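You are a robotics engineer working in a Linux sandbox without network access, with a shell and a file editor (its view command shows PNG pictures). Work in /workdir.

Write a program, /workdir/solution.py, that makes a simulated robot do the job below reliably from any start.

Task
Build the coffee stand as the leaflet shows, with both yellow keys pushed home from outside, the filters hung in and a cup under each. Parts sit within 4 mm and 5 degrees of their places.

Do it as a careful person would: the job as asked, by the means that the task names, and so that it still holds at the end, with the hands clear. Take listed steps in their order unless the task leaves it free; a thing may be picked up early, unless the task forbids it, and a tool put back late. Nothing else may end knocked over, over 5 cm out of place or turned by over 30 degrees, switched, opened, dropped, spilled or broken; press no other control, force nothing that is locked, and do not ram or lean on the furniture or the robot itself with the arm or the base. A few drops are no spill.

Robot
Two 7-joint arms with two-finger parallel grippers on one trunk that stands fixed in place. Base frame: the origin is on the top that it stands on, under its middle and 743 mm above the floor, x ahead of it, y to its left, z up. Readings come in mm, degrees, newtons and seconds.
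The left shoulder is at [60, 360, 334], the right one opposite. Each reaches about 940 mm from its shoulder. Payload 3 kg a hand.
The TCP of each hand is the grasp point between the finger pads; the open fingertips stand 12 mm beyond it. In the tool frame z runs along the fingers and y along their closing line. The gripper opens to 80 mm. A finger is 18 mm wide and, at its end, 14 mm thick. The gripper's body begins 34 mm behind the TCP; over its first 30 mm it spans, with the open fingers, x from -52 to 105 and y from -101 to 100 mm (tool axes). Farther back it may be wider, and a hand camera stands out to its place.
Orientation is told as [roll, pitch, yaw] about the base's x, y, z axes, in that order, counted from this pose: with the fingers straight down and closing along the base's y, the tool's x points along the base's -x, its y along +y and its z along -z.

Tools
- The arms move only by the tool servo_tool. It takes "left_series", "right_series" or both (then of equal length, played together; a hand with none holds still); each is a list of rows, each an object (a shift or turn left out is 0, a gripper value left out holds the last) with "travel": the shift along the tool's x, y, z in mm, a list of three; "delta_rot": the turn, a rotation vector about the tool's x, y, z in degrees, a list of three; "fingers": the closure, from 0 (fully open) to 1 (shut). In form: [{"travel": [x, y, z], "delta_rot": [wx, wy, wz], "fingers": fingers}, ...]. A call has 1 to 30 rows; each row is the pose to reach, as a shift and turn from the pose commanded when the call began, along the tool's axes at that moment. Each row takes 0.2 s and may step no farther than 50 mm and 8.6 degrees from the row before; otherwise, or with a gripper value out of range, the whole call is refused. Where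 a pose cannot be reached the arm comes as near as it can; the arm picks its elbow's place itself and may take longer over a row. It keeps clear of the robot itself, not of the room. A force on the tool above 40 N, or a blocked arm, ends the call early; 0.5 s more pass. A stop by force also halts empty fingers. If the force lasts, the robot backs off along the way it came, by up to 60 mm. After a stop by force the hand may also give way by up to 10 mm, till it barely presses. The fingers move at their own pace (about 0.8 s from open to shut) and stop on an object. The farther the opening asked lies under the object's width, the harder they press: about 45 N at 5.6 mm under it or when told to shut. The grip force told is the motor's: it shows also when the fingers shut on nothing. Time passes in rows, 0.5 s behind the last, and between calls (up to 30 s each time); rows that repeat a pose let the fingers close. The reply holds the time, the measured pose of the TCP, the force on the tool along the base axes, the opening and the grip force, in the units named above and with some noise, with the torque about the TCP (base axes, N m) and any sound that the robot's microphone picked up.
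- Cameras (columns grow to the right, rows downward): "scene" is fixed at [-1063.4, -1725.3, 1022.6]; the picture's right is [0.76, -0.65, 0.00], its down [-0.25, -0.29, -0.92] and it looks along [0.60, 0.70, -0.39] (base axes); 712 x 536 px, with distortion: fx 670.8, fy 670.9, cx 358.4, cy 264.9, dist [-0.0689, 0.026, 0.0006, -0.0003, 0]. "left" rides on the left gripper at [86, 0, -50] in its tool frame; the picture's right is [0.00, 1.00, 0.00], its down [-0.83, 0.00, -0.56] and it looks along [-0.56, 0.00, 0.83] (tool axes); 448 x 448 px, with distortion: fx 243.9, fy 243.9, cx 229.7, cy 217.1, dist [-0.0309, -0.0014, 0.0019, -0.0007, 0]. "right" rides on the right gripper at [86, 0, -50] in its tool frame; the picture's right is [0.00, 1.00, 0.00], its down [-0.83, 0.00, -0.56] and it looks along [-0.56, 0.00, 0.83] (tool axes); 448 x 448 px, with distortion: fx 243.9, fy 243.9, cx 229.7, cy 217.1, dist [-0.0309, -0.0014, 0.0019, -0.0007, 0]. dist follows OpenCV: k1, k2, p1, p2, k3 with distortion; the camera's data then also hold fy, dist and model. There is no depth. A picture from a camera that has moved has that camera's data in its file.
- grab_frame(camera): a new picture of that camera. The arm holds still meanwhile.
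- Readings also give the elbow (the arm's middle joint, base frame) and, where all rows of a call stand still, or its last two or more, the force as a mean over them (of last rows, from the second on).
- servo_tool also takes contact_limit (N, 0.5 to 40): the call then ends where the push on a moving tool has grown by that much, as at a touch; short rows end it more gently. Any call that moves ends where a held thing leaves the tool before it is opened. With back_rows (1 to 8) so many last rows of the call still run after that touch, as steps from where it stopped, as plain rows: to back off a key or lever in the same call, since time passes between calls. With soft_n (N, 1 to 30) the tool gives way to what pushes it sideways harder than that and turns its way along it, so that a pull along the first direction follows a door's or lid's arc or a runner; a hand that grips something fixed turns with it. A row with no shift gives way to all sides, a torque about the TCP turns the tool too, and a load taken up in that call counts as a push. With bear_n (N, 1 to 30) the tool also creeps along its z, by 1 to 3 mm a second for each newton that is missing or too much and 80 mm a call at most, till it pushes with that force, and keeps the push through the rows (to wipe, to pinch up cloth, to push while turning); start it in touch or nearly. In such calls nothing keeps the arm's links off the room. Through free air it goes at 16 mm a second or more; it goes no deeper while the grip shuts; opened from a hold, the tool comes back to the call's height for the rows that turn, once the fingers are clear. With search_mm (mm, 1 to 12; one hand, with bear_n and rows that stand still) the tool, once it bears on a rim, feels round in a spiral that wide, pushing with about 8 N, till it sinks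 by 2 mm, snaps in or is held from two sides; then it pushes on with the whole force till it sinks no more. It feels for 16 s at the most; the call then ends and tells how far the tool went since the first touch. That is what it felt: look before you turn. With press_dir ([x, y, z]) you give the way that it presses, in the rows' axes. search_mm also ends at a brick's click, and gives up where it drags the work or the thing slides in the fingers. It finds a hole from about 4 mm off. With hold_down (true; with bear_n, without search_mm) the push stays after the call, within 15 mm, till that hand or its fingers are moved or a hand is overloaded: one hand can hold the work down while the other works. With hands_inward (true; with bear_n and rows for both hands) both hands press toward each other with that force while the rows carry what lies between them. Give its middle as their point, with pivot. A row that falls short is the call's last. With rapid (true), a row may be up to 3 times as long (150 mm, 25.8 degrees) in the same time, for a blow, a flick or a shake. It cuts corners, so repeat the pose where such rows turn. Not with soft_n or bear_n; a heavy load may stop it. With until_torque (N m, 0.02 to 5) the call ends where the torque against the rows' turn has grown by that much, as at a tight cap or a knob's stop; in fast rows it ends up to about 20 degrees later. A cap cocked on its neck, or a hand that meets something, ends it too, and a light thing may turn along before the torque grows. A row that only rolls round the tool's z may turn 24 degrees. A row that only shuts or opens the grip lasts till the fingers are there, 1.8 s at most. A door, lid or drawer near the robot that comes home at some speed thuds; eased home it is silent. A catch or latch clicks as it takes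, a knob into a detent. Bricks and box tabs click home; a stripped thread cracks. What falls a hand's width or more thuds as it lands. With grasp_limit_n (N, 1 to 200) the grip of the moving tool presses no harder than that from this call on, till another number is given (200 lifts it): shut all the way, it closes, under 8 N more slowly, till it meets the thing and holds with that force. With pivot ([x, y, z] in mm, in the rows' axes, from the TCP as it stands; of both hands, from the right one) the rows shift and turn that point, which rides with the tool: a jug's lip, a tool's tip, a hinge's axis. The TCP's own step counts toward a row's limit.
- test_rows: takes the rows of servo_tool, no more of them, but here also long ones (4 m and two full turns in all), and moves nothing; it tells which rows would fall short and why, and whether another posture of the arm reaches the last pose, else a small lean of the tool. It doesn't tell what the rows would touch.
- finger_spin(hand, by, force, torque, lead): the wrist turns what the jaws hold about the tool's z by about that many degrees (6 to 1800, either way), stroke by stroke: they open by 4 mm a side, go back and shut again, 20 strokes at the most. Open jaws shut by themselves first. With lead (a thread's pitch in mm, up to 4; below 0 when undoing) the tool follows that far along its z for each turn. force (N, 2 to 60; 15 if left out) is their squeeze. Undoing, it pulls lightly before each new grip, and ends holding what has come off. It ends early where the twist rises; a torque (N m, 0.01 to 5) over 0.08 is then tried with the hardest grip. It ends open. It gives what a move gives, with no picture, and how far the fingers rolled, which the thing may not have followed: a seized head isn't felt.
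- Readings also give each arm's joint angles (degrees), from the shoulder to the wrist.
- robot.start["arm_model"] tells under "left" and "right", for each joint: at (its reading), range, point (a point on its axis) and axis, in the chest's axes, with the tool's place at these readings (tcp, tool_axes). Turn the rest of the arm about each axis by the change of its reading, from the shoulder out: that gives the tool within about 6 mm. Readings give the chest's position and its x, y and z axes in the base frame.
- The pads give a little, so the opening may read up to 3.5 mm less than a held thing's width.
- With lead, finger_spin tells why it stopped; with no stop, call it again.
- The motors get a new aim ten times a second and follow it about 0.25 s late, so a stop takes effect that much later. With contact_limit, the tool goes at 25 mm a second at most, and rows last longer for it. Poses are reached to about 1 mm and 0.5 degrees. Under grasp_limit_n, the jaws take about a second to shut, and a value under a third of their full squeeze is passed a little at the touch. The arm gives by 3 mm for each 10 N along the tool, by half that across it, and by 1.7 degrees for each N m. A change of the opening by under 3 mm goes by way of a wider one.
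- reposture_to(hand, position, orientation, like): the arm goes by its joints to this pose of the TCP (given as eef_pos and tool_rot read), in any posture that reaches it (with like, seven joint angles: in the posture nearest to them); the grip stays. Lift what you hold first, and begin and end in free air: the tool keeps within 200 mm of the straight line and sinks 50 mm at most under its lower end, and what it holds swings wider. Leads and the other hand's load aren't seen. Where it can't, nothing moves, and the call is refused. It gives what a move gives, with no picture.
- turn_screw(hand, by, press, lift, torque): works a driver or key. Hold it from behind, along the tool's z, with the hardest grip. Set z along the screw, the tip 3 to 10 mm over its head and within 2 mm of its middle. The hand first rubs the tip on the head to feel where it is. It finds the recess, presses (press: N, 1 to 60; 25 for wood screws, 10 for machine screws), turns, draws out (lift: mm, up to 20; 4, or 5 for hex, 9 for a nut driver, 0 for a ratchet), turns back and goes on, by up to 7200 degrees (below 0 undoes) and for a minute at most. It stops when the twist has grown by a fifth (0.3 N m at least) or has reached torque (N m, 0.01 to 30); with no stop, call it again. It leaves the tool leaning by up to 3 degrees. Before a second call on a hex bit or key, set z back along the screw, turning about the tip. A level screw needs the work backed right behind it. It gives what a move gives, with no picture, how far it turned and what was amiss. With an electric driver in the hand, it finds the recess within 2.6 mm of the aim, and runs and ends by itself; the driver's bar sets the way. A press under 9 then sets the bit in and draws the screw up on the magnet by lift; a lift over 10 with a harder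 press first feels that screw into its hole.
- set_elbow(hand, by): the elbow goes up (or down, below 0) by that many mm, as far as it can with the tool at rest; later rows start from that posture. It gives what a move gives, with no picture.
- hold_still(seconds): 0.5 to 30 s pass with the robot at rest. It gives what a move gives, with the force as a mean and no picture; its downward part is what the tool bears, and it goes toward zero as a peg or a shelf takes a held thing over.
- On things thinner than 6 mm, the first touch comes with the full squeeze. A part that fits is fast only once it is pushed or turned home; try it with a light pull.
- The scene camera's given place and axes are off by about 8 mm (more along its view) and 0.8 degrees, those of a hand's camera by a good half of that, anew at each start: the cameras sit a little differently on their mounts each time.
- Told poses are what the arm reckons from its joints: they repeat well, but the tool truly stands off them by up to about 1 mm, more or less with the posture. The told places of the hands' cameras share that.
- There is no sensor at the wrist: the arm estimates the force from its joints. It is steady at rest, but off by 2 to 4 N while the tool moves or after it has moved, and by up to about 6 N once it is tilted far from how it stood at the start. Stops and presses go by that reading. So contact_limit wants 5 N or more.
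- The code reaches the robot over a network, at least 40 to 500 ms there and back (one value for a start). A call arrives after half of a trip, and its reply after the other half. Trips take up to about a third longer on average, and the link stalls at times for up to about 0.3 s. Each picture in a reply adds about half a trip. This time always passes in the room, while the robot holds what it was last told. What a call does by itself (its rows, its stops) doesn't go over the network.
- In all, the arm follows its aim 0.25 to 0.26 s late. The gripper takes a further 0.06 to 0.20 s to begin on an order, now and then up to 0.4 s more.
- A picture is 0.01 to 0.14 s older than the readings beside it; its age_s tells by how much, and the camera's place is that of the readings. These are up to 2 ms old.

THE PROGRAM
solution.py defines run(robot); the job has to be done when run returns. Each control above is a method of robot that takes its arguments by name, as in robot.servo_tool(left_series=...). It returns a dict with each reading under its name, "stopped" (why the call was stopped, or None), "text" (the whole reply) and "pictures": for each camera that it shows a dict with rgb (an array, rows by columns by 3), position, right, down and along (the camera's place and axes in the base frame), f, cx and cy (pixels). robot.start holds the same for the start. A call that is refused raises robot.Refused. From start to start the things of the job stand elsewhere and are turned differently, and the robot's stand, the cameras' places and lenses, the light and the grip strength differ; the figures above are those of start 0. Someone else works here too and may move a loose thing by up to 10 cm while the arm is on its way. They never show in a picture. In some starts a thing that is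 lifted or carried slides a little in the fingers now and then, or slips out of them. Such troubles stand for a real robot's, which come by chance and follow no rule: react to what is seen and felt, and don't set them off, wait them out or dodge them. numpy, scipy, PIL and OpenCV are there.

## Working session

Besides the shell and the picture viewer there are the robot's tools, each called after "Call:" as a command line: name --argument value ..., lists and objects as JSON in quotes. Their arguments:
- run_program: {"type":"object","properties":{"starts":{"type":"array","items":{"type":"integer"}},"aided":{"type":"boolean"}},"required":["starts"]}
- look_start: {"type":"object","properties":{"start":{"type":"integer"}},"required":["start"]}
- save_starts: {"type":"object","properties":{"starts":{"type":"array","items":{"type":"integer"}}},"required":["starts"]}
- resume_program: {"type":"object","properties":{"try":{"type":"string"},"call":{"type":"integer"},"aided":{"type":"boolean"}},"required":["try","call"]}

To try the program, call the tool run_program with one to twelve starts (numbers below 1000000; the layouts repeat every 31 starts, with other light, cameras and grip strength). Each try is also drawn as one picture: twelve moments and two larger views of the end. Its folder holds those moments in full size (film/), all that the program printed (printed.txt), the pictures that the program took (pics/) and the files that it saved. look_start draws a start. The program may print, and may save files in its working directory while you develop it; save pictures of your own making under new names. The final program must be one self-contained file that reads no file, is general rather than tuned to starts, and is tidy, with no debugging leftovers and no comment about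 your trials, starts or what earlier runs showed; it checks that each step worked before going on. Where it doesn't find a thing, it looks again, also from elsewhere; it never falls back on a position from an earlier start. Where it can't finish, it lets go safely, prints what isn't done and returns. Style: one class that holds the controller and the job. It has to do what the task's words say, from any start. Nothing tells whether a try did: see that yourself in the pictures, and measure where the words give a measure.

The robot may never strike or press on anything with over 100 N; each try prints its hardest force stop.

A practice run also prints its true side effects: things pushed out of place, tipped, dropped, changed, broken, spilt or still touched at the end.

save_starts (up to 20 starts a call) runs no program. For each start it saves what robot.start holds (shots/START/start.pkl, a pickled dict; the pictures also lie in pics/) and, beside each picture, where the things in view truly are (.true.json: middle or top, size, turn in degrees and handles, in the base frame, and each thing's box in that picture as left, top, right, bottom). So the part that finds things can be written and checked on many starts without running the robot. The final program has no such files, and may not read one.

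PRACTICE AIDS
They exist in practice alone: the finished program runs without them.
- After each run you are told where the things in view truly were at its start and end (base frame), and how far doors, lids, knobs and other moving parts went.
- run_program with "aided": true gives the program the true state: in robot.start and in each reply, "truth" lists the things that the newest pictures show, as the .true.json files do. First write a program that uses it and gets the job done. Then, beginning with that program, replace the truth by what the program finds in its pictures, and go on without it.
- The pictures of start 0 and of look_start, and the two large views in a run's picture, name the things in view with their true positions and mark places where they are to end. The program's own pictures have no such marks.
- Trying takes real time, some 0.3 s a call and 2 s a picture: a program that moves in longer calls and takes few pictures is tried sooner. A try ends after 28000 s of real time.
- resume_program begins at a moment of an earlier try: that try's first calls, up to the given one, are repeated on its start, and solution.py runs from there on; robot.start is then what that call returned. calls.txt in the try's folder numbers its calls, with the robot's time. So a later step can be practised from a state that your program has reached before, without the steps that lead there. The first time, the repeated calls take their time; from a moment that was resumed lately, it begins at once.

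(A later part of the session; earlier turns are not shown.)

```bash
cd /workdir; cat src/85_hands.py
```

```text
    # ------------------------------------------------------------- taking and setting down

    def reach_in(self, hand, tool, opening, width, beyond=0):
        """Comes in to a pose by feel and shuts the fingers there; backs off if they don't find that width."""
        try:
            self.glide(hand, tool @ shift(z=-40), 80)
            if self.feel(hand, tool @ shift(z=beyond), speed=10 if beyond else 25) > 3 + beyond:
                raise Setback('the hand met something on its way in')
            if self.set_fingers(hand, 0):
                self.set_fingers(hand, 0)
            if abs(self.opening(hand) + 1 - width) > max(3, width / 14):
                raise Setback('the fingers did not find what they were to hold')
        except Setback:
            self.back_off(hand, opening, tool)
            raise

    def back_off(self, hand, opening, tool):
        """Opens the fingers, and draws the hand back from a pose."""
        self.set_fingers(hand, opening)
        if gap(self.tool(hand), tool)[0] < 20:
            self.slide(hand, self.tool(hand) @ shift(z=-25), 40)
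        self.slide(hand, tool @ shift(z=-HOVER))

    def take(self, move):
        """Looks at a thing from close by and closes the fingers on it; tells whether it still lay as planned."""
        hand, thing, chosen = move.hand, move.thing, move.grasp
        self.go(hand, move.taking(), chosen.opening)
        planned, views = thing.pose, [self.look(hand)]
        if thing.kind == 'filter':
            views += self.glance(hand, (0, 45, 0))
        thing.sure = self.confirm(thing, views)
        tool = thing.pose @ chosen.pose
        if not thing.sure or differ(planned @ chosen.pose, tool, 7, 7):
            return False
        thing.sure = False
        self.reach_in(hand, tool, chosen.opening, chosen.width, 3 if thing.kind == 'base' else 0)
        for other in self.all('filter'):
            touched = other is thing or distance_to([thing], points_of(other), 3).min() <= 2.5
            other.sure &= bool(other.seat) or not touched
        thing.in_hand, thing.seat, thing.pinches, thing.rough = inverse(chosen.pose), None, 0, False
        self.held[hand], self.grip[hand] = thing, self.opening(hand)
        return True

    def lift(self, move):
        hand, start = move.hand, self.tool(move.hand)
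        try:
            self.feel(hand, moved(start, move.way[0]), 25)
        finally:
            self.slide(hand, moved(start, move.way[-1]), 80)

    def check_hold(self, hand):
        """Sees how the held thing sits in the fingers; it may have slid down and swung. Returns the view."""
        thing, view, tool = self.held[hand], self.look(hand), self.tool(hand)
        looks, expected = LOOKS[thing.kind], thing.pose
        gain = 0.19 if thing.kind in ('filter', 'key') else 0.04    # these two fit many poses nearly as well
        self.confirm(thing, [view], dict(filter=GRIPPED, key=SLID).get(thing.kind, HELD), gain=gain)
        doubtful = thing.match < looks.held or gap(thing.pose, expected)[1] > 8
        if doubtful and thing.kind != 'filter' and thing.seen > 30:
            best, down = copy.copy(thing), tool[2, 1] * tool[:3, 1] - UP
            needed = max(thing.match + gain, looks.least + 0.05)
            for drop, swing in itertools.product((0, 8, 16), sorted(range(-60, 61, 12), key=abs)):
                thing.pose = moved(tool @ turn('y', swing) @ thing.in_hand, drop * down)
                self.refit(thing, [view], HELD, 12)
                if thing.match > max(best.match + 0.06, needed) and thing.seen > best.seen / 2:
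                    best = copy.copy(thing)
            thing.pose, thing.match = best.pose, best.match
            self.note('!! in-hand search', round(float(best.match), 2), np.round(gap(best.pose, expected), 1))  #DEV
        aside = carry(inverse(thing.pose) @ expected, (0, 0, 10))[1]
        if thing.kind == 'board' and abs(aside) < 4:    # its round holes keep it from sliding sideways
            thing.pose = thing.pose @ shift(y=aside)
        thing.in_hand = inverse(tool) @ thing.pose
        return view

    def bring(self, hand, placed):
        """The tool's pose that puts the held thing at a pose."""
        return placed @ inverse(self.held[hand].in_hand)

    def release(self, hand, opening):
        self.held[hand] = None
        self.back_off(hand, opening, self.tool(hand))

    def press(self, hand, direction, force, **options):
        """Pushes along a direction with a force for a moment."""
        along = (direction @ self.tool(hand)[:3, :3]).tolist()
        self.act('servo_tool', **{hand + '_series': [{}] * 5}, bear_n=force, press_dir=along, **options)

    def aim(self, move):
        """Looks at the held thing and at the stand; returns the pose that the thing is to reach."""
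        view = self.check_hold(move.hand)
        if differ(inverse(move.thing.in_hand), move.grasp.pose, 14, 14):
            raise Setback(f'the {move.thing.kind} has slid in the fingers')
        if move.goal.place is None:
            return move.goal.pose
        return self.intact_stand(view, move.thing.kind) @ move.goal.place

    def intact_stand(self, view, coming):
        """The stand's pose in a view, if all is in its place for the kind of part that is coming."""
        stand = self.stand_seen([view], STEPS[:4] if coming in ('board', 'key') else ('base', 'board'))
        if stand is None or (coming == 'board' and any(t.seen > 60 and t.match < 0.4 for t in self.all('upright'))):
            self.distrust(STEPS)
            raise Setback('the stand is not as it was')
        return stand

    def short_of(self, hand, placed, direction):
        """How far the held thing still has to go along a direction."""
        return (self.middle(part(self.held[hand].kind, placed)) - self.middle(self.held[hand])) @ direction

    def sink(self, hand, placed, limit, depth, places=AROUND, clear=0):
        """Lowers the held thing by feel, at place after place, till it comes within `depth` of its seat.

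        Between two places it is lifted, at least till it is `clear` of its seat by that much.
        """
        for attempt, offset in enumerate(places):
            aimed = moved(placed, self.stand()[:3, :2] @ offset)
            if attempt:
                self.slide(hand, moved(self.tool(hand), max(clear - self.short_of(hand, placed, -UP), 6) * UP), 30)
                self.slide(hand, self.bring(hand, moved(aimed, self.short_of(hand, placed, -UP) * UP)), 30)
            self.feel(hand, self.bring(hand, moved(aimed, -4 * UP)), limit)
            self.note('sink short', np.round(offset, 1), self.short_of(hand, placed, -UP))  #DEV
            if self.short_of(hand, placed, -UP) < depth:
                return
            if self.short_of(hand, placed, -UP) > 48:
                break
        raise Setback(f'the {self.held[hand].kind} does not go in')

    def plug(self, hand, placed):
        """Feels a tenon into its mortise, or the board onto its tenons, and pushes it home."""
        if self.held[hand].kind == 'upright':
            self.sink(hand, placed, 10, TENON - 6)
        else:       # caught by one tenon only, the board tips and seems to go in
            self.sink(hand, placed, 8, 14, AROUND[:7], 44)
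        self.press(hand, -UP, 20)
        if self.short_of(hand, placed, -UP) > 3.5:
            self.press(hand, -UP, 25, search_mm=3)
        self.note('plug short after press', self.short_of(hand, placed, -UP), (self.held[hand].pose - placed)[:3, 3])  #DEV
        if not -5 < self.short_of(hand, placed, -UP) < 3.5:
            raise Setback(f'the {self.held[hand].kind} does not go home')

    def thread(self, hand, placed, out):
        """Feels for the board with a key's shank, and slides the key along it into the tenon.

        A key that sticks on its way is let go for a moment, so that it can settle.
        """
        self.feel(hand, self.bring(hand, moved(placed, out - 5 * UP)), 6)
        level = self.held[hand].pose[2, 3] - placed[2, 3] + 0.5
        self.slide(hand, self.bring(hand, moved(placed, out + level * UP)))
        home = self.bring(hand, moved(placed, level * UP))
        short = self.feel(hand, home, 9)
        self.note('key level', level, 'short', short)  #DEV
        if 6 < short < 20:
            self.set_fingers(hand, 21)
            self.set_fingers(hand, 0)
            short = self.feel(hand, home, 9)
            self.note('key short again', short)  #DEV
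        if short > 12:
            raise Setback('the key does not go in')

    def lay(self, hand, placed, leeway):
        """Lowers the held thing till it rests, which may be early by some leeway."""
        for limit in (6, 9):
            short = self.feel(hand, self.bring(hand, moved(placed, -5 * UP)), limit) - 5
            self.note('down short', short)  #DEV
            if short < 8:
                return
        if short > leeway:
            raise Setback(f'something is in the way of the {self.held[hand].kind}')

    def insert(self, move, placed):
        """Brings the held part from above its seat into it; returns the seat's pose as last seen."""
        hand, kind, near = move.hand, move.thing.kind, move.goal.way[1]
        self.glide(hand, self.bring(hand, moved(placed, near)), 60)
        placed = self.aim(move)
        self.glide(hand, self.bring(hand, moved(placed, near)), 60)
        if kind == 'cup':
            self.lay(hand, placed, 8)
        elif kind == 'filter':
            self.sink(hand, placed, 6, 8, AROUND[:13])
        elif kind == 'key':
            self.thread(hand, placed, near * [1, 1, 0])
        else:
            self.plug(hand, placed)
        return placed

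    def set_down(self, move):
        """Brings the held thing to its goal, lets go, and sees how it stands."""
        hand, thing, goal = move.hand, move.thing, move.goal
        self.go(hand, move.setting)
        above, near = goal.way
        placed, start = self.aim(move), self.tool(hand)
        try:
            self.glide(hand, self.bring(hand, moved(placed, above)), 60)
            if goal.place is None:
                self.lay(hand, placed, 45)
            else:
                placed = self.insert(move, placed)
        except Setback:
            if self.held[hand] and (depth := self.short_of(hand, moved(placed, near), unit(near))) > 2:
                self.slide(hand, moved(self.tool(hand), depth * unit(near)), 30)
            self.slide(hand, start, 60)
            raise
        self.release(hand, move.grasp.opening)
        views = [self.look(hand)]
        if goal.place is None:
            thing.pose, thing.shifts = goal.after, thing.shifts + 1
            thing.sure = self.confirm(thing, views) and plain(thing) and not differ(thing.pose, goal.after, 12, 10)
        else:
            thing.seat, thing.pose, thing.seatings = goal, placed, thing.seatings + goal.final
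            thing.sure = self.sits(thing, views)
        self.note('set', thing.kind, thing.sure, np.round(gap(thing.pose, placed), 1))  #DEV

    def change_plan(self, move, goals):
        """A new move for the thing in the hand, as it is held now: to one of the goals, or else to a rest."""
        held = Record(**{**vars(move.grasp), 'pose': inverse(move.thing.in_hand)})
        pickup = Record(thing=move.thing, hand=move.hand, grasp=held, blockers=[], cost=0,
                        taking=lambda: self.joints(move.hand))
        straight = next(self.moves([pickup], goals, self.besides(move.thing)), None)
        return straight or self.move_aside(move.thing, [pickup])

    def put_away(self, hand):
        """Lowers the held thing, just as it is held, over the clearest spot near by, and lets go."""
        thing, tool = self.held[hand], self.tool(hand)
        load, others = points_of(thing), self.besides(thing)
        offsets = lattice(*[np.arange(-200, 201, 40)] * 2, [-load[:, 2].min()])
        tools = np.array([moved(tool, offset) for offset in offsets])
        rooms = (self.room(self.spread([pose(offset) for offset in offsets], load), others, 60, -99)
                 + self.hand_room(tools, 80, others, -99))
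        on_top = self.off_top(self.middle(thing) + offsets) < 20
        reached = self.solve(hand, tools, np.tile(self.joints(hand), (len(tools), 1)), pull=0, rounds=20)[1]
        best = np.argmax(rooms + 100 * on_top + 50 * reached - np.linalg.norm(offsets[:, :2], axis=1) / 20)
        self.feel(hand, moved(tool, offsets[best] * [1, 1, 0]), 10)
        self.feel(hand, moved(self.tool(hand), (offsets[best, 2] - 20) * UP), 8)
        self.release(hand, 80)
        thing.sure = False

    def deliver(self, move):
        """Sets the held thing down; where that fails, it tries again, and then looks for a rest."""
        hand, goal = move.hand, move.goal
        for attempt in range(5):
            try:
                return self.set_down(move)
            except Setback as setback:
                if not self.held[hand]:
                    raise
                self.note('SETBACK holding', setback)  #DEV
            again = attempt < 2 and self.all('base')[0].sure and (goal.final or goal.place is not None)
            self.failures += [(hand, move.thing.kind, move.grasp.pose)] * (attempt == 2)
            if not (move := self.change_plan(move, [goal] if again else [])):
                break
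        self.put_away(hand)
        raise Setback('a thing could not be set down where it should be')

    def skim(self, move):
        """Carries the base or the rack just over the table to its goal.

        The base's shallow seats give little hold: it is slid where the hand leans, or where lifting it has failed.
        """
        hand, thing, start, goal = move.hand, move.thing, move.thing.pose, move.goal.pose
        weak = self.tool(hand)[2, 2] > -0.99 or any(kind == 'base' for _, kind, _ in self.failures)
        rise = (0 if thing.kind == 'base' and weak else 9) * UP
        try:
            self.slide(hand, moved(self.tool(hand), rise), 15)
            for share in np.linspace(0, 1, int(gap(start, goal)[0] / 120) + 2)[1:]:
                if self.slide(hand, self.bring(hand, moved(blend(start, goal, share), rise)), 22):
                    raise Setback(f'the {thing.kind} was stopped on its way')
            self.feel(hand, self.bring(hand, moved(goal, -2 * UP)), 12, 8)
        finally:
            self.release(hand, move.grasp.opening)
            thing.pose = pose(thing.pose[:3, 3] * [1, 1, 0]) @ turn('z', heading(thing.pose))
        thing.shifts += 1

    def pinch(self, move):
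        """Squeezes a key's head against its tenon; the fingers' opening tells that it is home."""
        hand, key, chosen = move.hand, move.thing, move.grasp
        self.go(hand, move.taking(), chosen.opening)
        tool, key.sure = self.intact_stand(self.look(hand), 'key') @ key.seat.place @ chosen.pose, False
        self.reach_in(hand, tool, chosen.opening, chosen.width)
        key.sure = self.opening(hand) < chosen.width + 1.2
        key.pinches, key.rough = key.sure * (key.pinches + 1), False
        self.back_off(hand, chosen.opening, tool)
        if not key.sure:
            raise Setback('the key does not go home')

    def convey(self, move):
        """Brings a thing that has just been taken to its goal."""
        thing = move.thing
        if thing.kind == 'rack' and self.rack_home is None:
            self.rack_home = thing.pose
        if thing.kind == 'base':
            self.site, self.sited = None, False
            self.skim(move)
            self.sited = True
        elif thing.kind == 'rack' and self.may_skim(move):
            self.skim(move)
        else:
            self.lift(move)
            self.deliver(move)

    def perform(self, move):
        self.note('MOVE', move.thing.kind, move.hand, *(('to', move.goal.side, move.goal.final, move.goal.pose[:3, 3]) if move.goal else ['pinch']), 'cost', round(move.cost, 1), 'w', move.grasp.width)  #DEV
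        try:
            if move.goal is None:
                self.pinch(move)
            elif self.take(move):
                self.convey(move)
            else:  #DEV
                self.note('replan')  #DEV
        except Setback:
            self.failures.append((move.hand, move.thing.kind, move.grasp.pose))
            raise
```

```bash
cd /workdir; cp /tmp/final_025.py solution.py; grep -n "MOVE\|SETBACK\|slipped\|stopped" runs/026_start132/log.txt | head -80; echo ------; grep -n "MOVE\|SETBACK" runs/026_start39/log.txt | head -60
```

```text
38:[35 54s r176] MOVE board left to None False [549.4 343.2   0. ] cost 5.4 w 38
65:[54 117s r293] MOVE cup left to None False [357.9 459.9   0. ] cost 7.2 w 55.5
89:[70 154s r367] MOVE key right to None False [ 571.9 -516.     0. ] cost 5.4 w 16
119:[92 198s r440] MOVE base left to None False [275.3 129.3  -0. ] cost 0.5 w 43
136:[108 233s r499] SETBACK the base slipped out of the fingers
152:[118 246s r525] MOVE base right to None False [269.2 138.   -0. ] cost 1.1 w 43
166:[131 278s r575]   servo r  [212.4 -90.9  42.4] F [2.8 4.7 1. ] op 41.8 stopped in row 5 (right hand): the force on the tool passed its limit at 40 N (the readings are from after the
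170:[134 284s r581] SETBACK the base was stopped on its way
183:[142 294s r598] MOVE base left to None False [272.  131.2  -0. ] cost 1.1 w 43
201:[160 334s r645] SETBACK the base slipped out of the fingers
205:[162 335s r647] !! stopped left [  44.3   13.1   25.7  134.7  -11.7   45.3 -184.6] [  66.1   16.1   14.8  118.1  -26.3   58.  -149.1]
208:[164 338s r652] !! stopped left [  59.8   12.7   14.6  120.2  -26.4   57.  -155.5] [  66.1   16.1   14.8  118.1  -26.3   58.  -149.1]
211:[166 340s r654] !! stopped left [  55.    -3.4   13.1  129.5  -21.4   59.8 -166.4] [  66.1   16.1   14.8  118.1  -26.3   58.  -149.1]
214:[168 341s r656] !! stopped left [  56.4  -10.1   14.6  139.6  -20.    56.8 -163.7] [  66.1   16.1   14.8  118.1  -26.3   58.  -149.1]
226:[175 350s r673] MOVE base right to None False [276.6 141.3  -0. ] cost 1.5 w 43
241:[189 383s r729]   servo r  [218.9 -78.8  42.4] F [2.3 3.3 1.4] op 41.8 stopped in row 4 (right hand): the force on the tool passed its limit at 40 N (the readings are from after the
245:[192 387s r735] SETBACK the base was stopped on its way
258:[200 398s r753] MOVE base left to None False [278.5 145.2  -0. ] cost 2.3 w 43
276:[218 438s r822] SETBACK the base slipped out of the fingers
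295:[232 462s r868] MOVE base right to None False [273.9 140.6  -0. ] cost 2.6 w 43
303:[239 479s r892]   servo r contac=7 [226.7 -64.1  42.3] F [ 0.3 -0.7 -0.4] op 59.8 stopped in row 22 (right hand): the force on the tool passed its limit at 40 N (the readings are from after th
310:[246 490s r907] SETBACK the base slipped out of the fingers
323:[254 500s r926] MOVE base right to None False [278.5 149.9  -0. ] cost 2.1 w 43
330:[260 515s r943]   servo r contac=7 [230.5 -55.1  40. ] F [ 0.8 -0.5  1.1] op 59.8 stopped in row 22 (right hand): the force on the tool passed its limit at 40 N (the readings are from after th
333:[263 519s r950]   servo r  [230.8 -53.9  39.7] F [-0.6  1.   0.9] op 41.9 stopped in row 3 (right hand): the force on the tool passed its limit at 40 N (the readings are from after the
337:[266 523s r956] SETBACK the base was stopped on its way
355:[279 547s r988] MOVE base left to None False [278.  149.9  -0. ] cost 3.0 w 43
369:[293 575s r1017] SETBACK the base slipped out of the fingers
383:[302 586s r1032] MOVE base right to None False [285.7 157.2  -0. ] cost 3.3 w 43
397:[315 616s r1061]   servo r  [238.6 -35.1  42.8] F [-1.   0.1  1.2] op 41.8 stopped in row 3 (right hand): the force on the tool passed its limit at 40 N (the readings are from after the
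401:[318 621s r1067] SETBACK the base was stopped on its way
415:[327 633s r1083] MOVE base right to None False [286.2 158.4  -0. ] cost 4.1 w 43
425:[336 652s r1103]   servo r  [238.7 -30.7  40. ] F [-1.1  1.5  1.3] op 41.9 stopped in row 3 (right hand): the force on the tool passed its limit at 40 N (the readings are from after the
429:[339 656s r1107] SETBACK the base was stopped on its way
443:[348 668s r1123] MOVE base right to None False [274.4 149.1  -0. ] cost 4.7 w 43
480:[379 740s r1216] MOVE cup left to None False [296.7 -86.8   0. ] cost 8.8 w 55.5
498:    self.note('MOVE', move.thing.kind, move.hand, *(('to', move.goal.side, move.goal.final, move.goal.pose[:3, 3]) if move.goal else ['pinch']), 'cost', round(move.cost, 1), 'w', move.grasp.width)  #DEV
501:    if STOP_AFTER_BASE and a[0] == 'MOVE' and a[1] != 'base' and self.all('base')[0].shifts and self.site is None: raise SystemExit('base done')
------
38:[35 44s r153] MOVE board left to None False [510.2 390.4   0. ] cost 5.6 w 38
65:[54 96s r244] MOVE cup right to None False [ 580.7 -496.6    0. ] cost 5.6 w 55.5
95:[76 140s r336] MOVE key left to None False [388.6 403.6   0. ] cost 7.0 w 16
132:[102 184s r426] MOVE base left to None False [274.8 129.3  -0. ] cost 0.5 w 43
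147:[117 211s r476] SETBACK the base slipped out of the fingers
161:[125 219s r499] MOVE base right to None False [270.6 135.5  -0. ] cost 1.0 w 43
179:[141 252s r548] SETBACK the base was stopped on its way
192:[149 260s r567] MOVE base left to None False [270. 139.  -0.] cost 1.1 w 43
210:[167 296s r611] SETBACK the base slipped out of the fingers
234:[182 311s r636] MOVE base right to None False [277.  141.7  -0. ] cost 1.4 w 43
253:[199 344s r685] SETBACK the base was stopped on its way
266:[207 352s r706] MOVE base left to None False [277.5 144.7  -0. ] cost 2.4 w 43
284:[225 389s r764] SETBACK the base slipped out of the fingers
298:[234 400s r786] MOVE base right to None False [278.8 154.1  -0. ] cost 1.5 w 43
315:[249 429s r842] SETBACK the base was stopped on its way
328:[257 438s r861] MOVE base right to None False [279.3 156.4  -0. ] cost 2.8 w 43
344:[271 461s r893] SETBACK the base was stopped on its way
357:[279 470s r909] MOVE base left to None False [279.3 157.4  -0. ] cost 3.0 w 43
407:[319 542s r1009] MOVE filter right to None False [286.5 -47.6  37.5] cost 4.8 w 5
425:    self.note('MOVE', move.thing.kind, move.hand, *(('to', move.goal.side, move.goal.final, move.goal.pose[:3, 3]) if move.goal else ['pinch']), 'cost', round(move.cost, 1), 'w', move.grasp.width)  #DEV
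428:    if STOP_AFTER_BASE and a[0] == 'MOVE' and a[1] != 'base' and self.all('base')[0].shifts and self.site is None: raise SystemExit('base done')
```

```bash
cd /workdir; cat src/15_grasps.py; cat src/90_job.py
```

```text
# --------------------------------------------------------------------------------- grasps

DOWN = turn('y', 180)       # the tool at roll, pitch and yaw zero
UP = np.array([0, 0, 1.0])


def grasp(frame, width, cost, opening=None, seats=True):
    """A way to hold a thing: the tool's pose in the thing's frame, and the width between the pads.

    With `seats` false, it serves only to move the thing about the table.
    """
    return Record(pose=frame, width=width, cost=cost, opening=opening or min(width + 24, 80), seats=seats)


def from_above(x, tilts, floor=0.0):
    """Tool poses that close across x with the fingertips just over the floor, leaning along x."""
    for tilt, yaw in itertools.product(tilts, (0, 180)):
        height = floor + 1.8 + 12 * np.cos(np.radians(tilt)) + 9 * np.sin(np.radians(abs(tilt)))
        yield shift(x, 0, height) @ turn('y', tilt) @ turn('z', yaw) @ DOWN, tilt, yaw


def bridge_grasps(floor, width, tilts):
    """The fingers go into the two round holes and take the bridge between them."""
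    return [grasp(turn('z', 90) @ frame, width, abs(tilt) / 40, 60) for frame, tilt, _ in from_above(0, tilts, floor)]


def upright_grasps(_):
    """A lean toward the head, with the camera toward the foot, shows the tenon best."""
    return [grasp(frame, 50 if x < 190 else 32, abs(x - 90) / 60 + abs(tilt - 32) / 60, seats=yaw == 0 and x < 150)
            for x in (32, 60, 90, 115, 140, 165, 204, 219)
            for frame, tilt, yaw in from_above(x, (-45, -35, -20, 0, 12, 24, 34, 45), floor=-7)]


def cup_grasps(up):
    """Around its body; where it only has to be moved, also by its wall, its foot, its handle or its ends."""
    upmost = np.degrees(np.arctan2(up[1], up[0]))
    around = [grasp(turn('z', yaw) @ shift(z=42) @ turn('y', tilt) @ DOWN @ shift(z=-3 * (abs(tilt) > 40)),
                    55.5, abs(tilt) / 40)
              for yaw in range(0, 360, 10) for tilt in (0, -15, 15, -30, 30, -45, 45)]
    by_wall = [grasp(turn('z', yaw) @ shift(0, 26.5 * side, 50) @ DOWN, 3, 1.5, 24, False)
               for yaw in range(0, 360, 15) for side in SIDES]
    by_foot = [grasp(turn('z', yaw) @ shift(z=16) @ turn('y', tilt) @ shift(z=-3), 55.5, 1, seats=False)
               for yaw in range(0, 360, 10) for tilt in (-45, 45)]
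    across = [grasp(shift(z=z) @ turn('z', upmost + roll) @ turn('y', tilt) @ turn('z', yaw) @ DOWN @ shift(z=-6),
                    55.5, 1 + abs(z - 30) / 10, 70 if z != 30 else 80, False)
              for z in (30, 16, 44) for roll in (0, -15, 15, -30, 30)
              for tilt in range(45, 136, 15) for yaw in (0, 180)]
    by_ends = [grasp(shift(z=29) @ turn('z', upmost + roll) @ shift(21) @ turn('y', 90) @ turn('z', yaw) @ DOWN,
                     58, 3, 74, False)
               for roll in range(-45, 46, 15) for yaw in (90, -90)]
    by_handle = [grasp(shift(45, 0, 34) @ turn('y', tilt) @ turn('z', yaw) @ DOWN, 5, 3, 22, False)
                 for tilt in range(45, 136, 15) for yaw in (0, 180)]
    return by_foot if up[2] < -0.5 else around + by_wall + (across + by_ends + by_handle if up[2] < 0.5 else [])


def key_grasps(up):
    """Across its head; where it only has to be moved or stood up, also by the head's other faces."""
    across = [grasp(frame, 16, abs(tilt) / 40 + 0.3 * (yaw == 0), 34)
              for frame, tilt, yaw in from_above(-12, (0, -15, 15, -30, 30, -40, 40, -48, 48))]
    lengthwise = [grasp(shift(-10, 0, 12) @ turn('x', roll) @ shift(z=10.8 + abs(roll) / 17) @ turn('z', yaw) @ DOWN,
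                        20, 1 + abs(roll) / 40, 40, False)
                  for roll in (0, -20, 20, -35, 35, -45, 45, -52, 52) for yaw in (90, -90)]
    by_corner = [grasp(shift(-10, 0, 11) @ turn('y', tilt) @ shift(z=10) @ turn('z', yaw) @ DOWN, 16, 1, 34, False)
                 for tilt in (45, 52, 128, 135) for yaw in (0, 180)]
    by_top = [grasp(shift(-12, 0, 22) @ turn('y', tilt) @ turn('z', yaw) @ DOWN, 16, 3, 34, False)
              for tilt in (-54, 54) for yaw in (0, 180)]
    faces = [(shift(-10, 0, 11) @ turn('x', s * 90), 22, -8) for s in SIDES]
    faces += [(shift(-10, 0, 19.5) @ turn('zx', 90, s * 90), 20, -8) for s in SIDES]
    faces += [(shift(-10, 0, 11) @ turn('x', 180), 16, -11)]
    faces += [(shift(-10, 0, 11) @ turn('zy', yaw, 90), width, -4) for yaw, width in ((0, 16), (90, 22))]
    fallen = [grasp(face @ frame, width, 3, width + 14, False) for face, width, floor in faces
              for frame, _, _ in from_above(0, range(-45, 46, 15), floor) if face[:3, 2] @ up > 0.7]
    return across + lengthwise + fallen + (by_corner if up[2] < 0.7 else by_top)


def pinches():
    """From above, around the back of a key's head and the far face of the tenon that it goes through."""
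    return [grasp(shift(-3) @ turn('z', 90) @ frame, 34, abs(tilt) / 40 + 3 * (opening < 68), opening)
            for frame, tilt, _ in from_above(0, (0, -12, 12, -24, 24), floor=9.7) for opening in (68, 42)]


def filter_grasps(up):
    """By the green grip; where the filter only has to be moved, also by its ring, its rim or its bag."""
    upmost = np.degrees(np.arctan2(-up[1], up[2]))
    rolls = [0] + [s * roll for roll in (7, 14, 22, 32, 45, 60, 75, 90, 110, 130, 150, 170) for s in SIDES]
    by_grip = [grasp(shift(x, 0, GRIP_Z) @ turn('x', upmost + roll) @ turn('y', tilt) @ turn('z', yaw) @ DOWN
                     @ shift(z=-depth), 13.5, abs(tilt) / 60 + abs(x - 76) / 40 + depth / 8, 30)
               for x in (76, 92) for roll in rolls for depth in (3, 7)
               for tilt in (-50, -35, -20, -10, 0, 10, 20, 35, 50) for yaw in (0, 180)]
    by_ring = [grasp(turn('z', around) @ shift(44, 0, 2.5) @ turn('y', 90) @ turn('z', yaw) @ DOWN, 5, 3, 22, False)
               for around in range(0, 360, 15) for yaw in (90, -90)]
    by_rim = [grasp(turn('z', around) @ shift(0, 35, 4) @ turn('y', tilt) @ turn('z', yaw) @ DOWN, 13.5, 3, 28, False)
              for around in range(0, 360, 15) for tilt in (0, -20, 20, -40, 40) for yaw in (0, 180)]
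    by_bag = [grasp(turn('z', around) @ shift(z=-25) @ turn('y', 90 + tilt) @ turn('z', yaw) @ DOWN @ shift(z=-6),
                    55, 3, 76, False) for around in range(0, 360, 15) for tilt in (0, 20, 40, 60) for yaw in (0, 180)]
    return by_grip + by_ring + by_rim + by_bag


GRASPS = dict(upright=upright_grasps, cup=cup_grasps, key=key_grasps, filter=filter_grasps,
              board=lambda _: bridge_grasps(0, 38, (0, -12, 12, -24, 24)),
              rack=lambda _: bridge_grasps(80, 38, (0, -15, 15, -30, 30, -42, 42, -50, 50)),
              base=lambda _: bridge_grasps(SEAT_Z - 1, 43, (0, -12, 12, -24, 24)))


def spot(placed, way, cost=0.0, place=None, side=None, final=False, after=None):
    """A goal: a pose and the way to it as offsets. One in the stand has a `place` and a `side` in it."""
    return Record(identity=object(), pose=placed, way=way, cost=cost, place=place, side=side, final=final,
                  after=placed if after is None else after)


def sides_of(kind):
    return SIDES[:LOOKS[kind].count]


def lying(kind, turned=np.eye(4), settled=None, cost=0.0):
    """How a thing is put on the table, and how it lies `after` it is let go."""
    placed = turned @ pose(-(SHAPES[kind].low + SHAPES[kind].high) / 2)
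    placed[2, 3] -= carry(placed, load_points(kind))[:, 2].min()
    if settled is None:
        return Record(pose=placed, after=placed, cost=cost)
    after = lying(kind, settled).pose
    tip = [0, 0, SHAPES[kind].low[2]]
    return Record(pose=placed, after=moved(after, (carry(placed, tip) - carry(after, tip)) * [1, 1, 0]), cost=cost)


LYING = {kind: [lying(kind)] for kind in ('upright', 'cup', 'board', 'key', 'rack')}    # the proper way is the first
LYING['cup'] += [lying('cup', turn('zy', s * 57, 90)) for s in SIDES] + [lying('cup', turn('x', 180))]
LYING['key'] += [lying('key', turn(*way)) for way in (('x', 90), ('x', -90), ('y', -90), ('x', 180))]
LYING['filter'] = [lying('filter', turn('xy', s * roll, dip), turn('xy', s * 71.4, 20), cost)
                   for roll, dip, cost in ((71.4, 20, 0), (71.4, 20, 0), (55, 12, 0.6), (40, 6, 1.2)) for s in SIDES]

    # ----------------------------------------------------------------------------- the job

    def base_move(self):
        """The next move toward having the base at its site, with room around it; None once that is so."""
        base = self.all('base')[0]
        if not self.sited:
            self.site, self.sited = self.choose_site(), True
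        blockers = [] if self.site is None else self.swept(base, self.site)
        later = (t for t in self.found() if t.kind in STEPS[2:] and not t.seat and not t.shifts)
        for thing in itertools.chain(blockers, filter(self.hemmed_in, later)):
            if move := self.next_move(thing):
                return move
        if self.site is None:
            return None
        others = self.besides(base)
        way = [(self.site - base.pose)[:3, 3]]
        pickups = self.pickups(base, GRASPS['base'](UP), others, list(filter(self.loose, others)), way)
        for pickup in [] if blockers else (p for p in pickups if p.taking() is not None):
            if not pickup.blockers:
                return Record(**vars(pickup), goal=spot(self.site, []))
            if move := self.next_move(pickup.blockers[0], (), [base]):
                return move
        raise Setback('the base cannot be brought within reach')

    def part_move(self, kind):
        """The next move toward having the parts of a kind in their places; None once they are."""
        todo = [t for t in self.all(kind) if not (t.seat and t.seat.final)]
        seats = self.built(STEPS[:1] + (kind,))
        strays = [t for t in self.found() if todo and self.loose(t) and points_of(t)[:, 2].max() > 28
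                  and distance_to(seats, points_of(t), 3).min() < 2]
        for thing in (t for t in strays if t.kind != kind):
            if move := self.next_move(thing):
                return move
        first = [t for t in todo if t.seat or t in strays]
        moves = [self.next_move(t, self.free_seats(t)) for t in first or todo]
        if todo and not any(moves):
            for thing in todo:      # one that is nearly in its place stays there, and the work goes on
                near = [seat for seat in self.free_seats(thing) if not differ(thing.pose, seat.pose, 7, 10)]
                thing.seat, thing.rough, thing.sure = next(iter(near), thing.seat), bool(near), bool(near)
            raise Setback(f'no way to put a {kind} in its place')
        return min(filter(None, moves), key=lambda move: move.cost * (-1 if kind == 'upright' else 1), default=None)

    def pinch_move(self, times=1):
        """The way to squeeze home a key that is in its tenon; None once both were squeezed so many times."""
        for key in (key for key in self.all('key') if key.pinches < times):
            pickups = self.pickups(key, pinches(), self.besides(key), [], [UP])
            if pickup := next((p for p in pickups if p.taking() is not None), None):
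                return Record(**vars(pickup), goal=None)
        return None

    def rack_astray(self):
        return self.rack_home is not None and any(differ(t.pose, self.rack_home, 42, 22) for t in self.all('rack'))

    def rack_move(self):
        """The next move toward having the rack back at its place; None once it is."""
        if not self.rack_astray():
            return None
        if move := self.next_move(self.all('rack')[0], self.homes()):
            return move
        raise Setback('no way to put the rack back')

    def step_move(self, kind):
        """The next move of one of the leaflet's steps; None once that step is done."""
        while self.missing(kind) and self.searches < 4:
            self.take_stock()
            self.searches = self.searches + 1 if self.missing(kind) else 0
        if self.missing(kind):
            raise Setback(f'a {kind} is nowhere to be seen')
        if kind == 'base':
            return None if any(thing.seat for thing in self.things) else self.base_move()
        return self.part_move(kind) or (self.pinch_move() if kind == 'key' else None)

    def advance(self):
        """Does the next thing that is to be done; tells whether there was one."""
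        if not self.found():
            self.take_stock()
        self.make_sure()
        if move := next(filter(None, map(self.step_move, STEPS)), None) or self.rack_move() or self.pinch_move(2):
            self.perform(move)
        return bool(move) or not self.review()

    def review(self):
        """Looks over the finished stand; tells whether all its parts are seen in their seats."""
        views = list(itertools.islice(self.inspect(carry(self.stand(), (0, 0, 170)), 330), 4))
        self.reviews += 1
        for thing in (t for t in self.things if t.seat):
            thing.sure = self.sits(thing, views) or thing.seen < 40 or thing.kind not in ('key', 'filter')
            thing.pose = self.stand() @ thing.seat.place
        return all(thing.sure for thing in self.things) or self.reviews > 2

    def undone(self):
        """What is left of the job, in words."""
        done = [t.kind for t in self.found()
                if t.seat and t.seat.final and not t.rough and (t.pinches or t.kind != 'key')]
        left = [f'{short} x {kind}' for kind in STEPS[1:] if (short := LOOKS[kind].count - done.count(kind)) > 0]
        return left + ['the rack is not back in its place'] * self.rack_astray()

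    def empty_hands(self):
        for hand in HANDS:
            if self.held[hand]:
                self.put_away(hand)

    def persist(self, step, patience):
        """Repeats a step till it tells that nothing is left to do, or too much has gone wrong."""
        for _ in range(5 * patience):
            self.checkpoint()  #DEV
            try:
                self.empty_hands()
                if not step():
                    return
            except Exception as setback:
                self.note('SETBACK', setback if type(setback) is Setback else __import__('traceback').format_exc())  #DEV
                patience -= 1
                if not patience:
                    return print('Giving up:', setback)

    def tidy(self):
        """Does the next thing toward leaving the place in order; tells whether there was one."""
        self.make_sure()
        if move := self.rack_move():
            self.perform(move)
        return bool(move)

    def withdraw(self):
        for hand in HANDS:
            self.travel(hand, PARKED)

    def build(self):
        """Does the job, or as much of it as can be done, and leaves both hands empty and clear."""
        self.persist(self.advance, 25)
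        self.persist(self.tidy, 4)
        self.persist(self.withdraw, 3)
        print('Not done: ' + ', '.join(self.undone()) if self.undone() else 'The coffee stand is built.')


def run(robot):
    CoffeeStand(robot).build()
```

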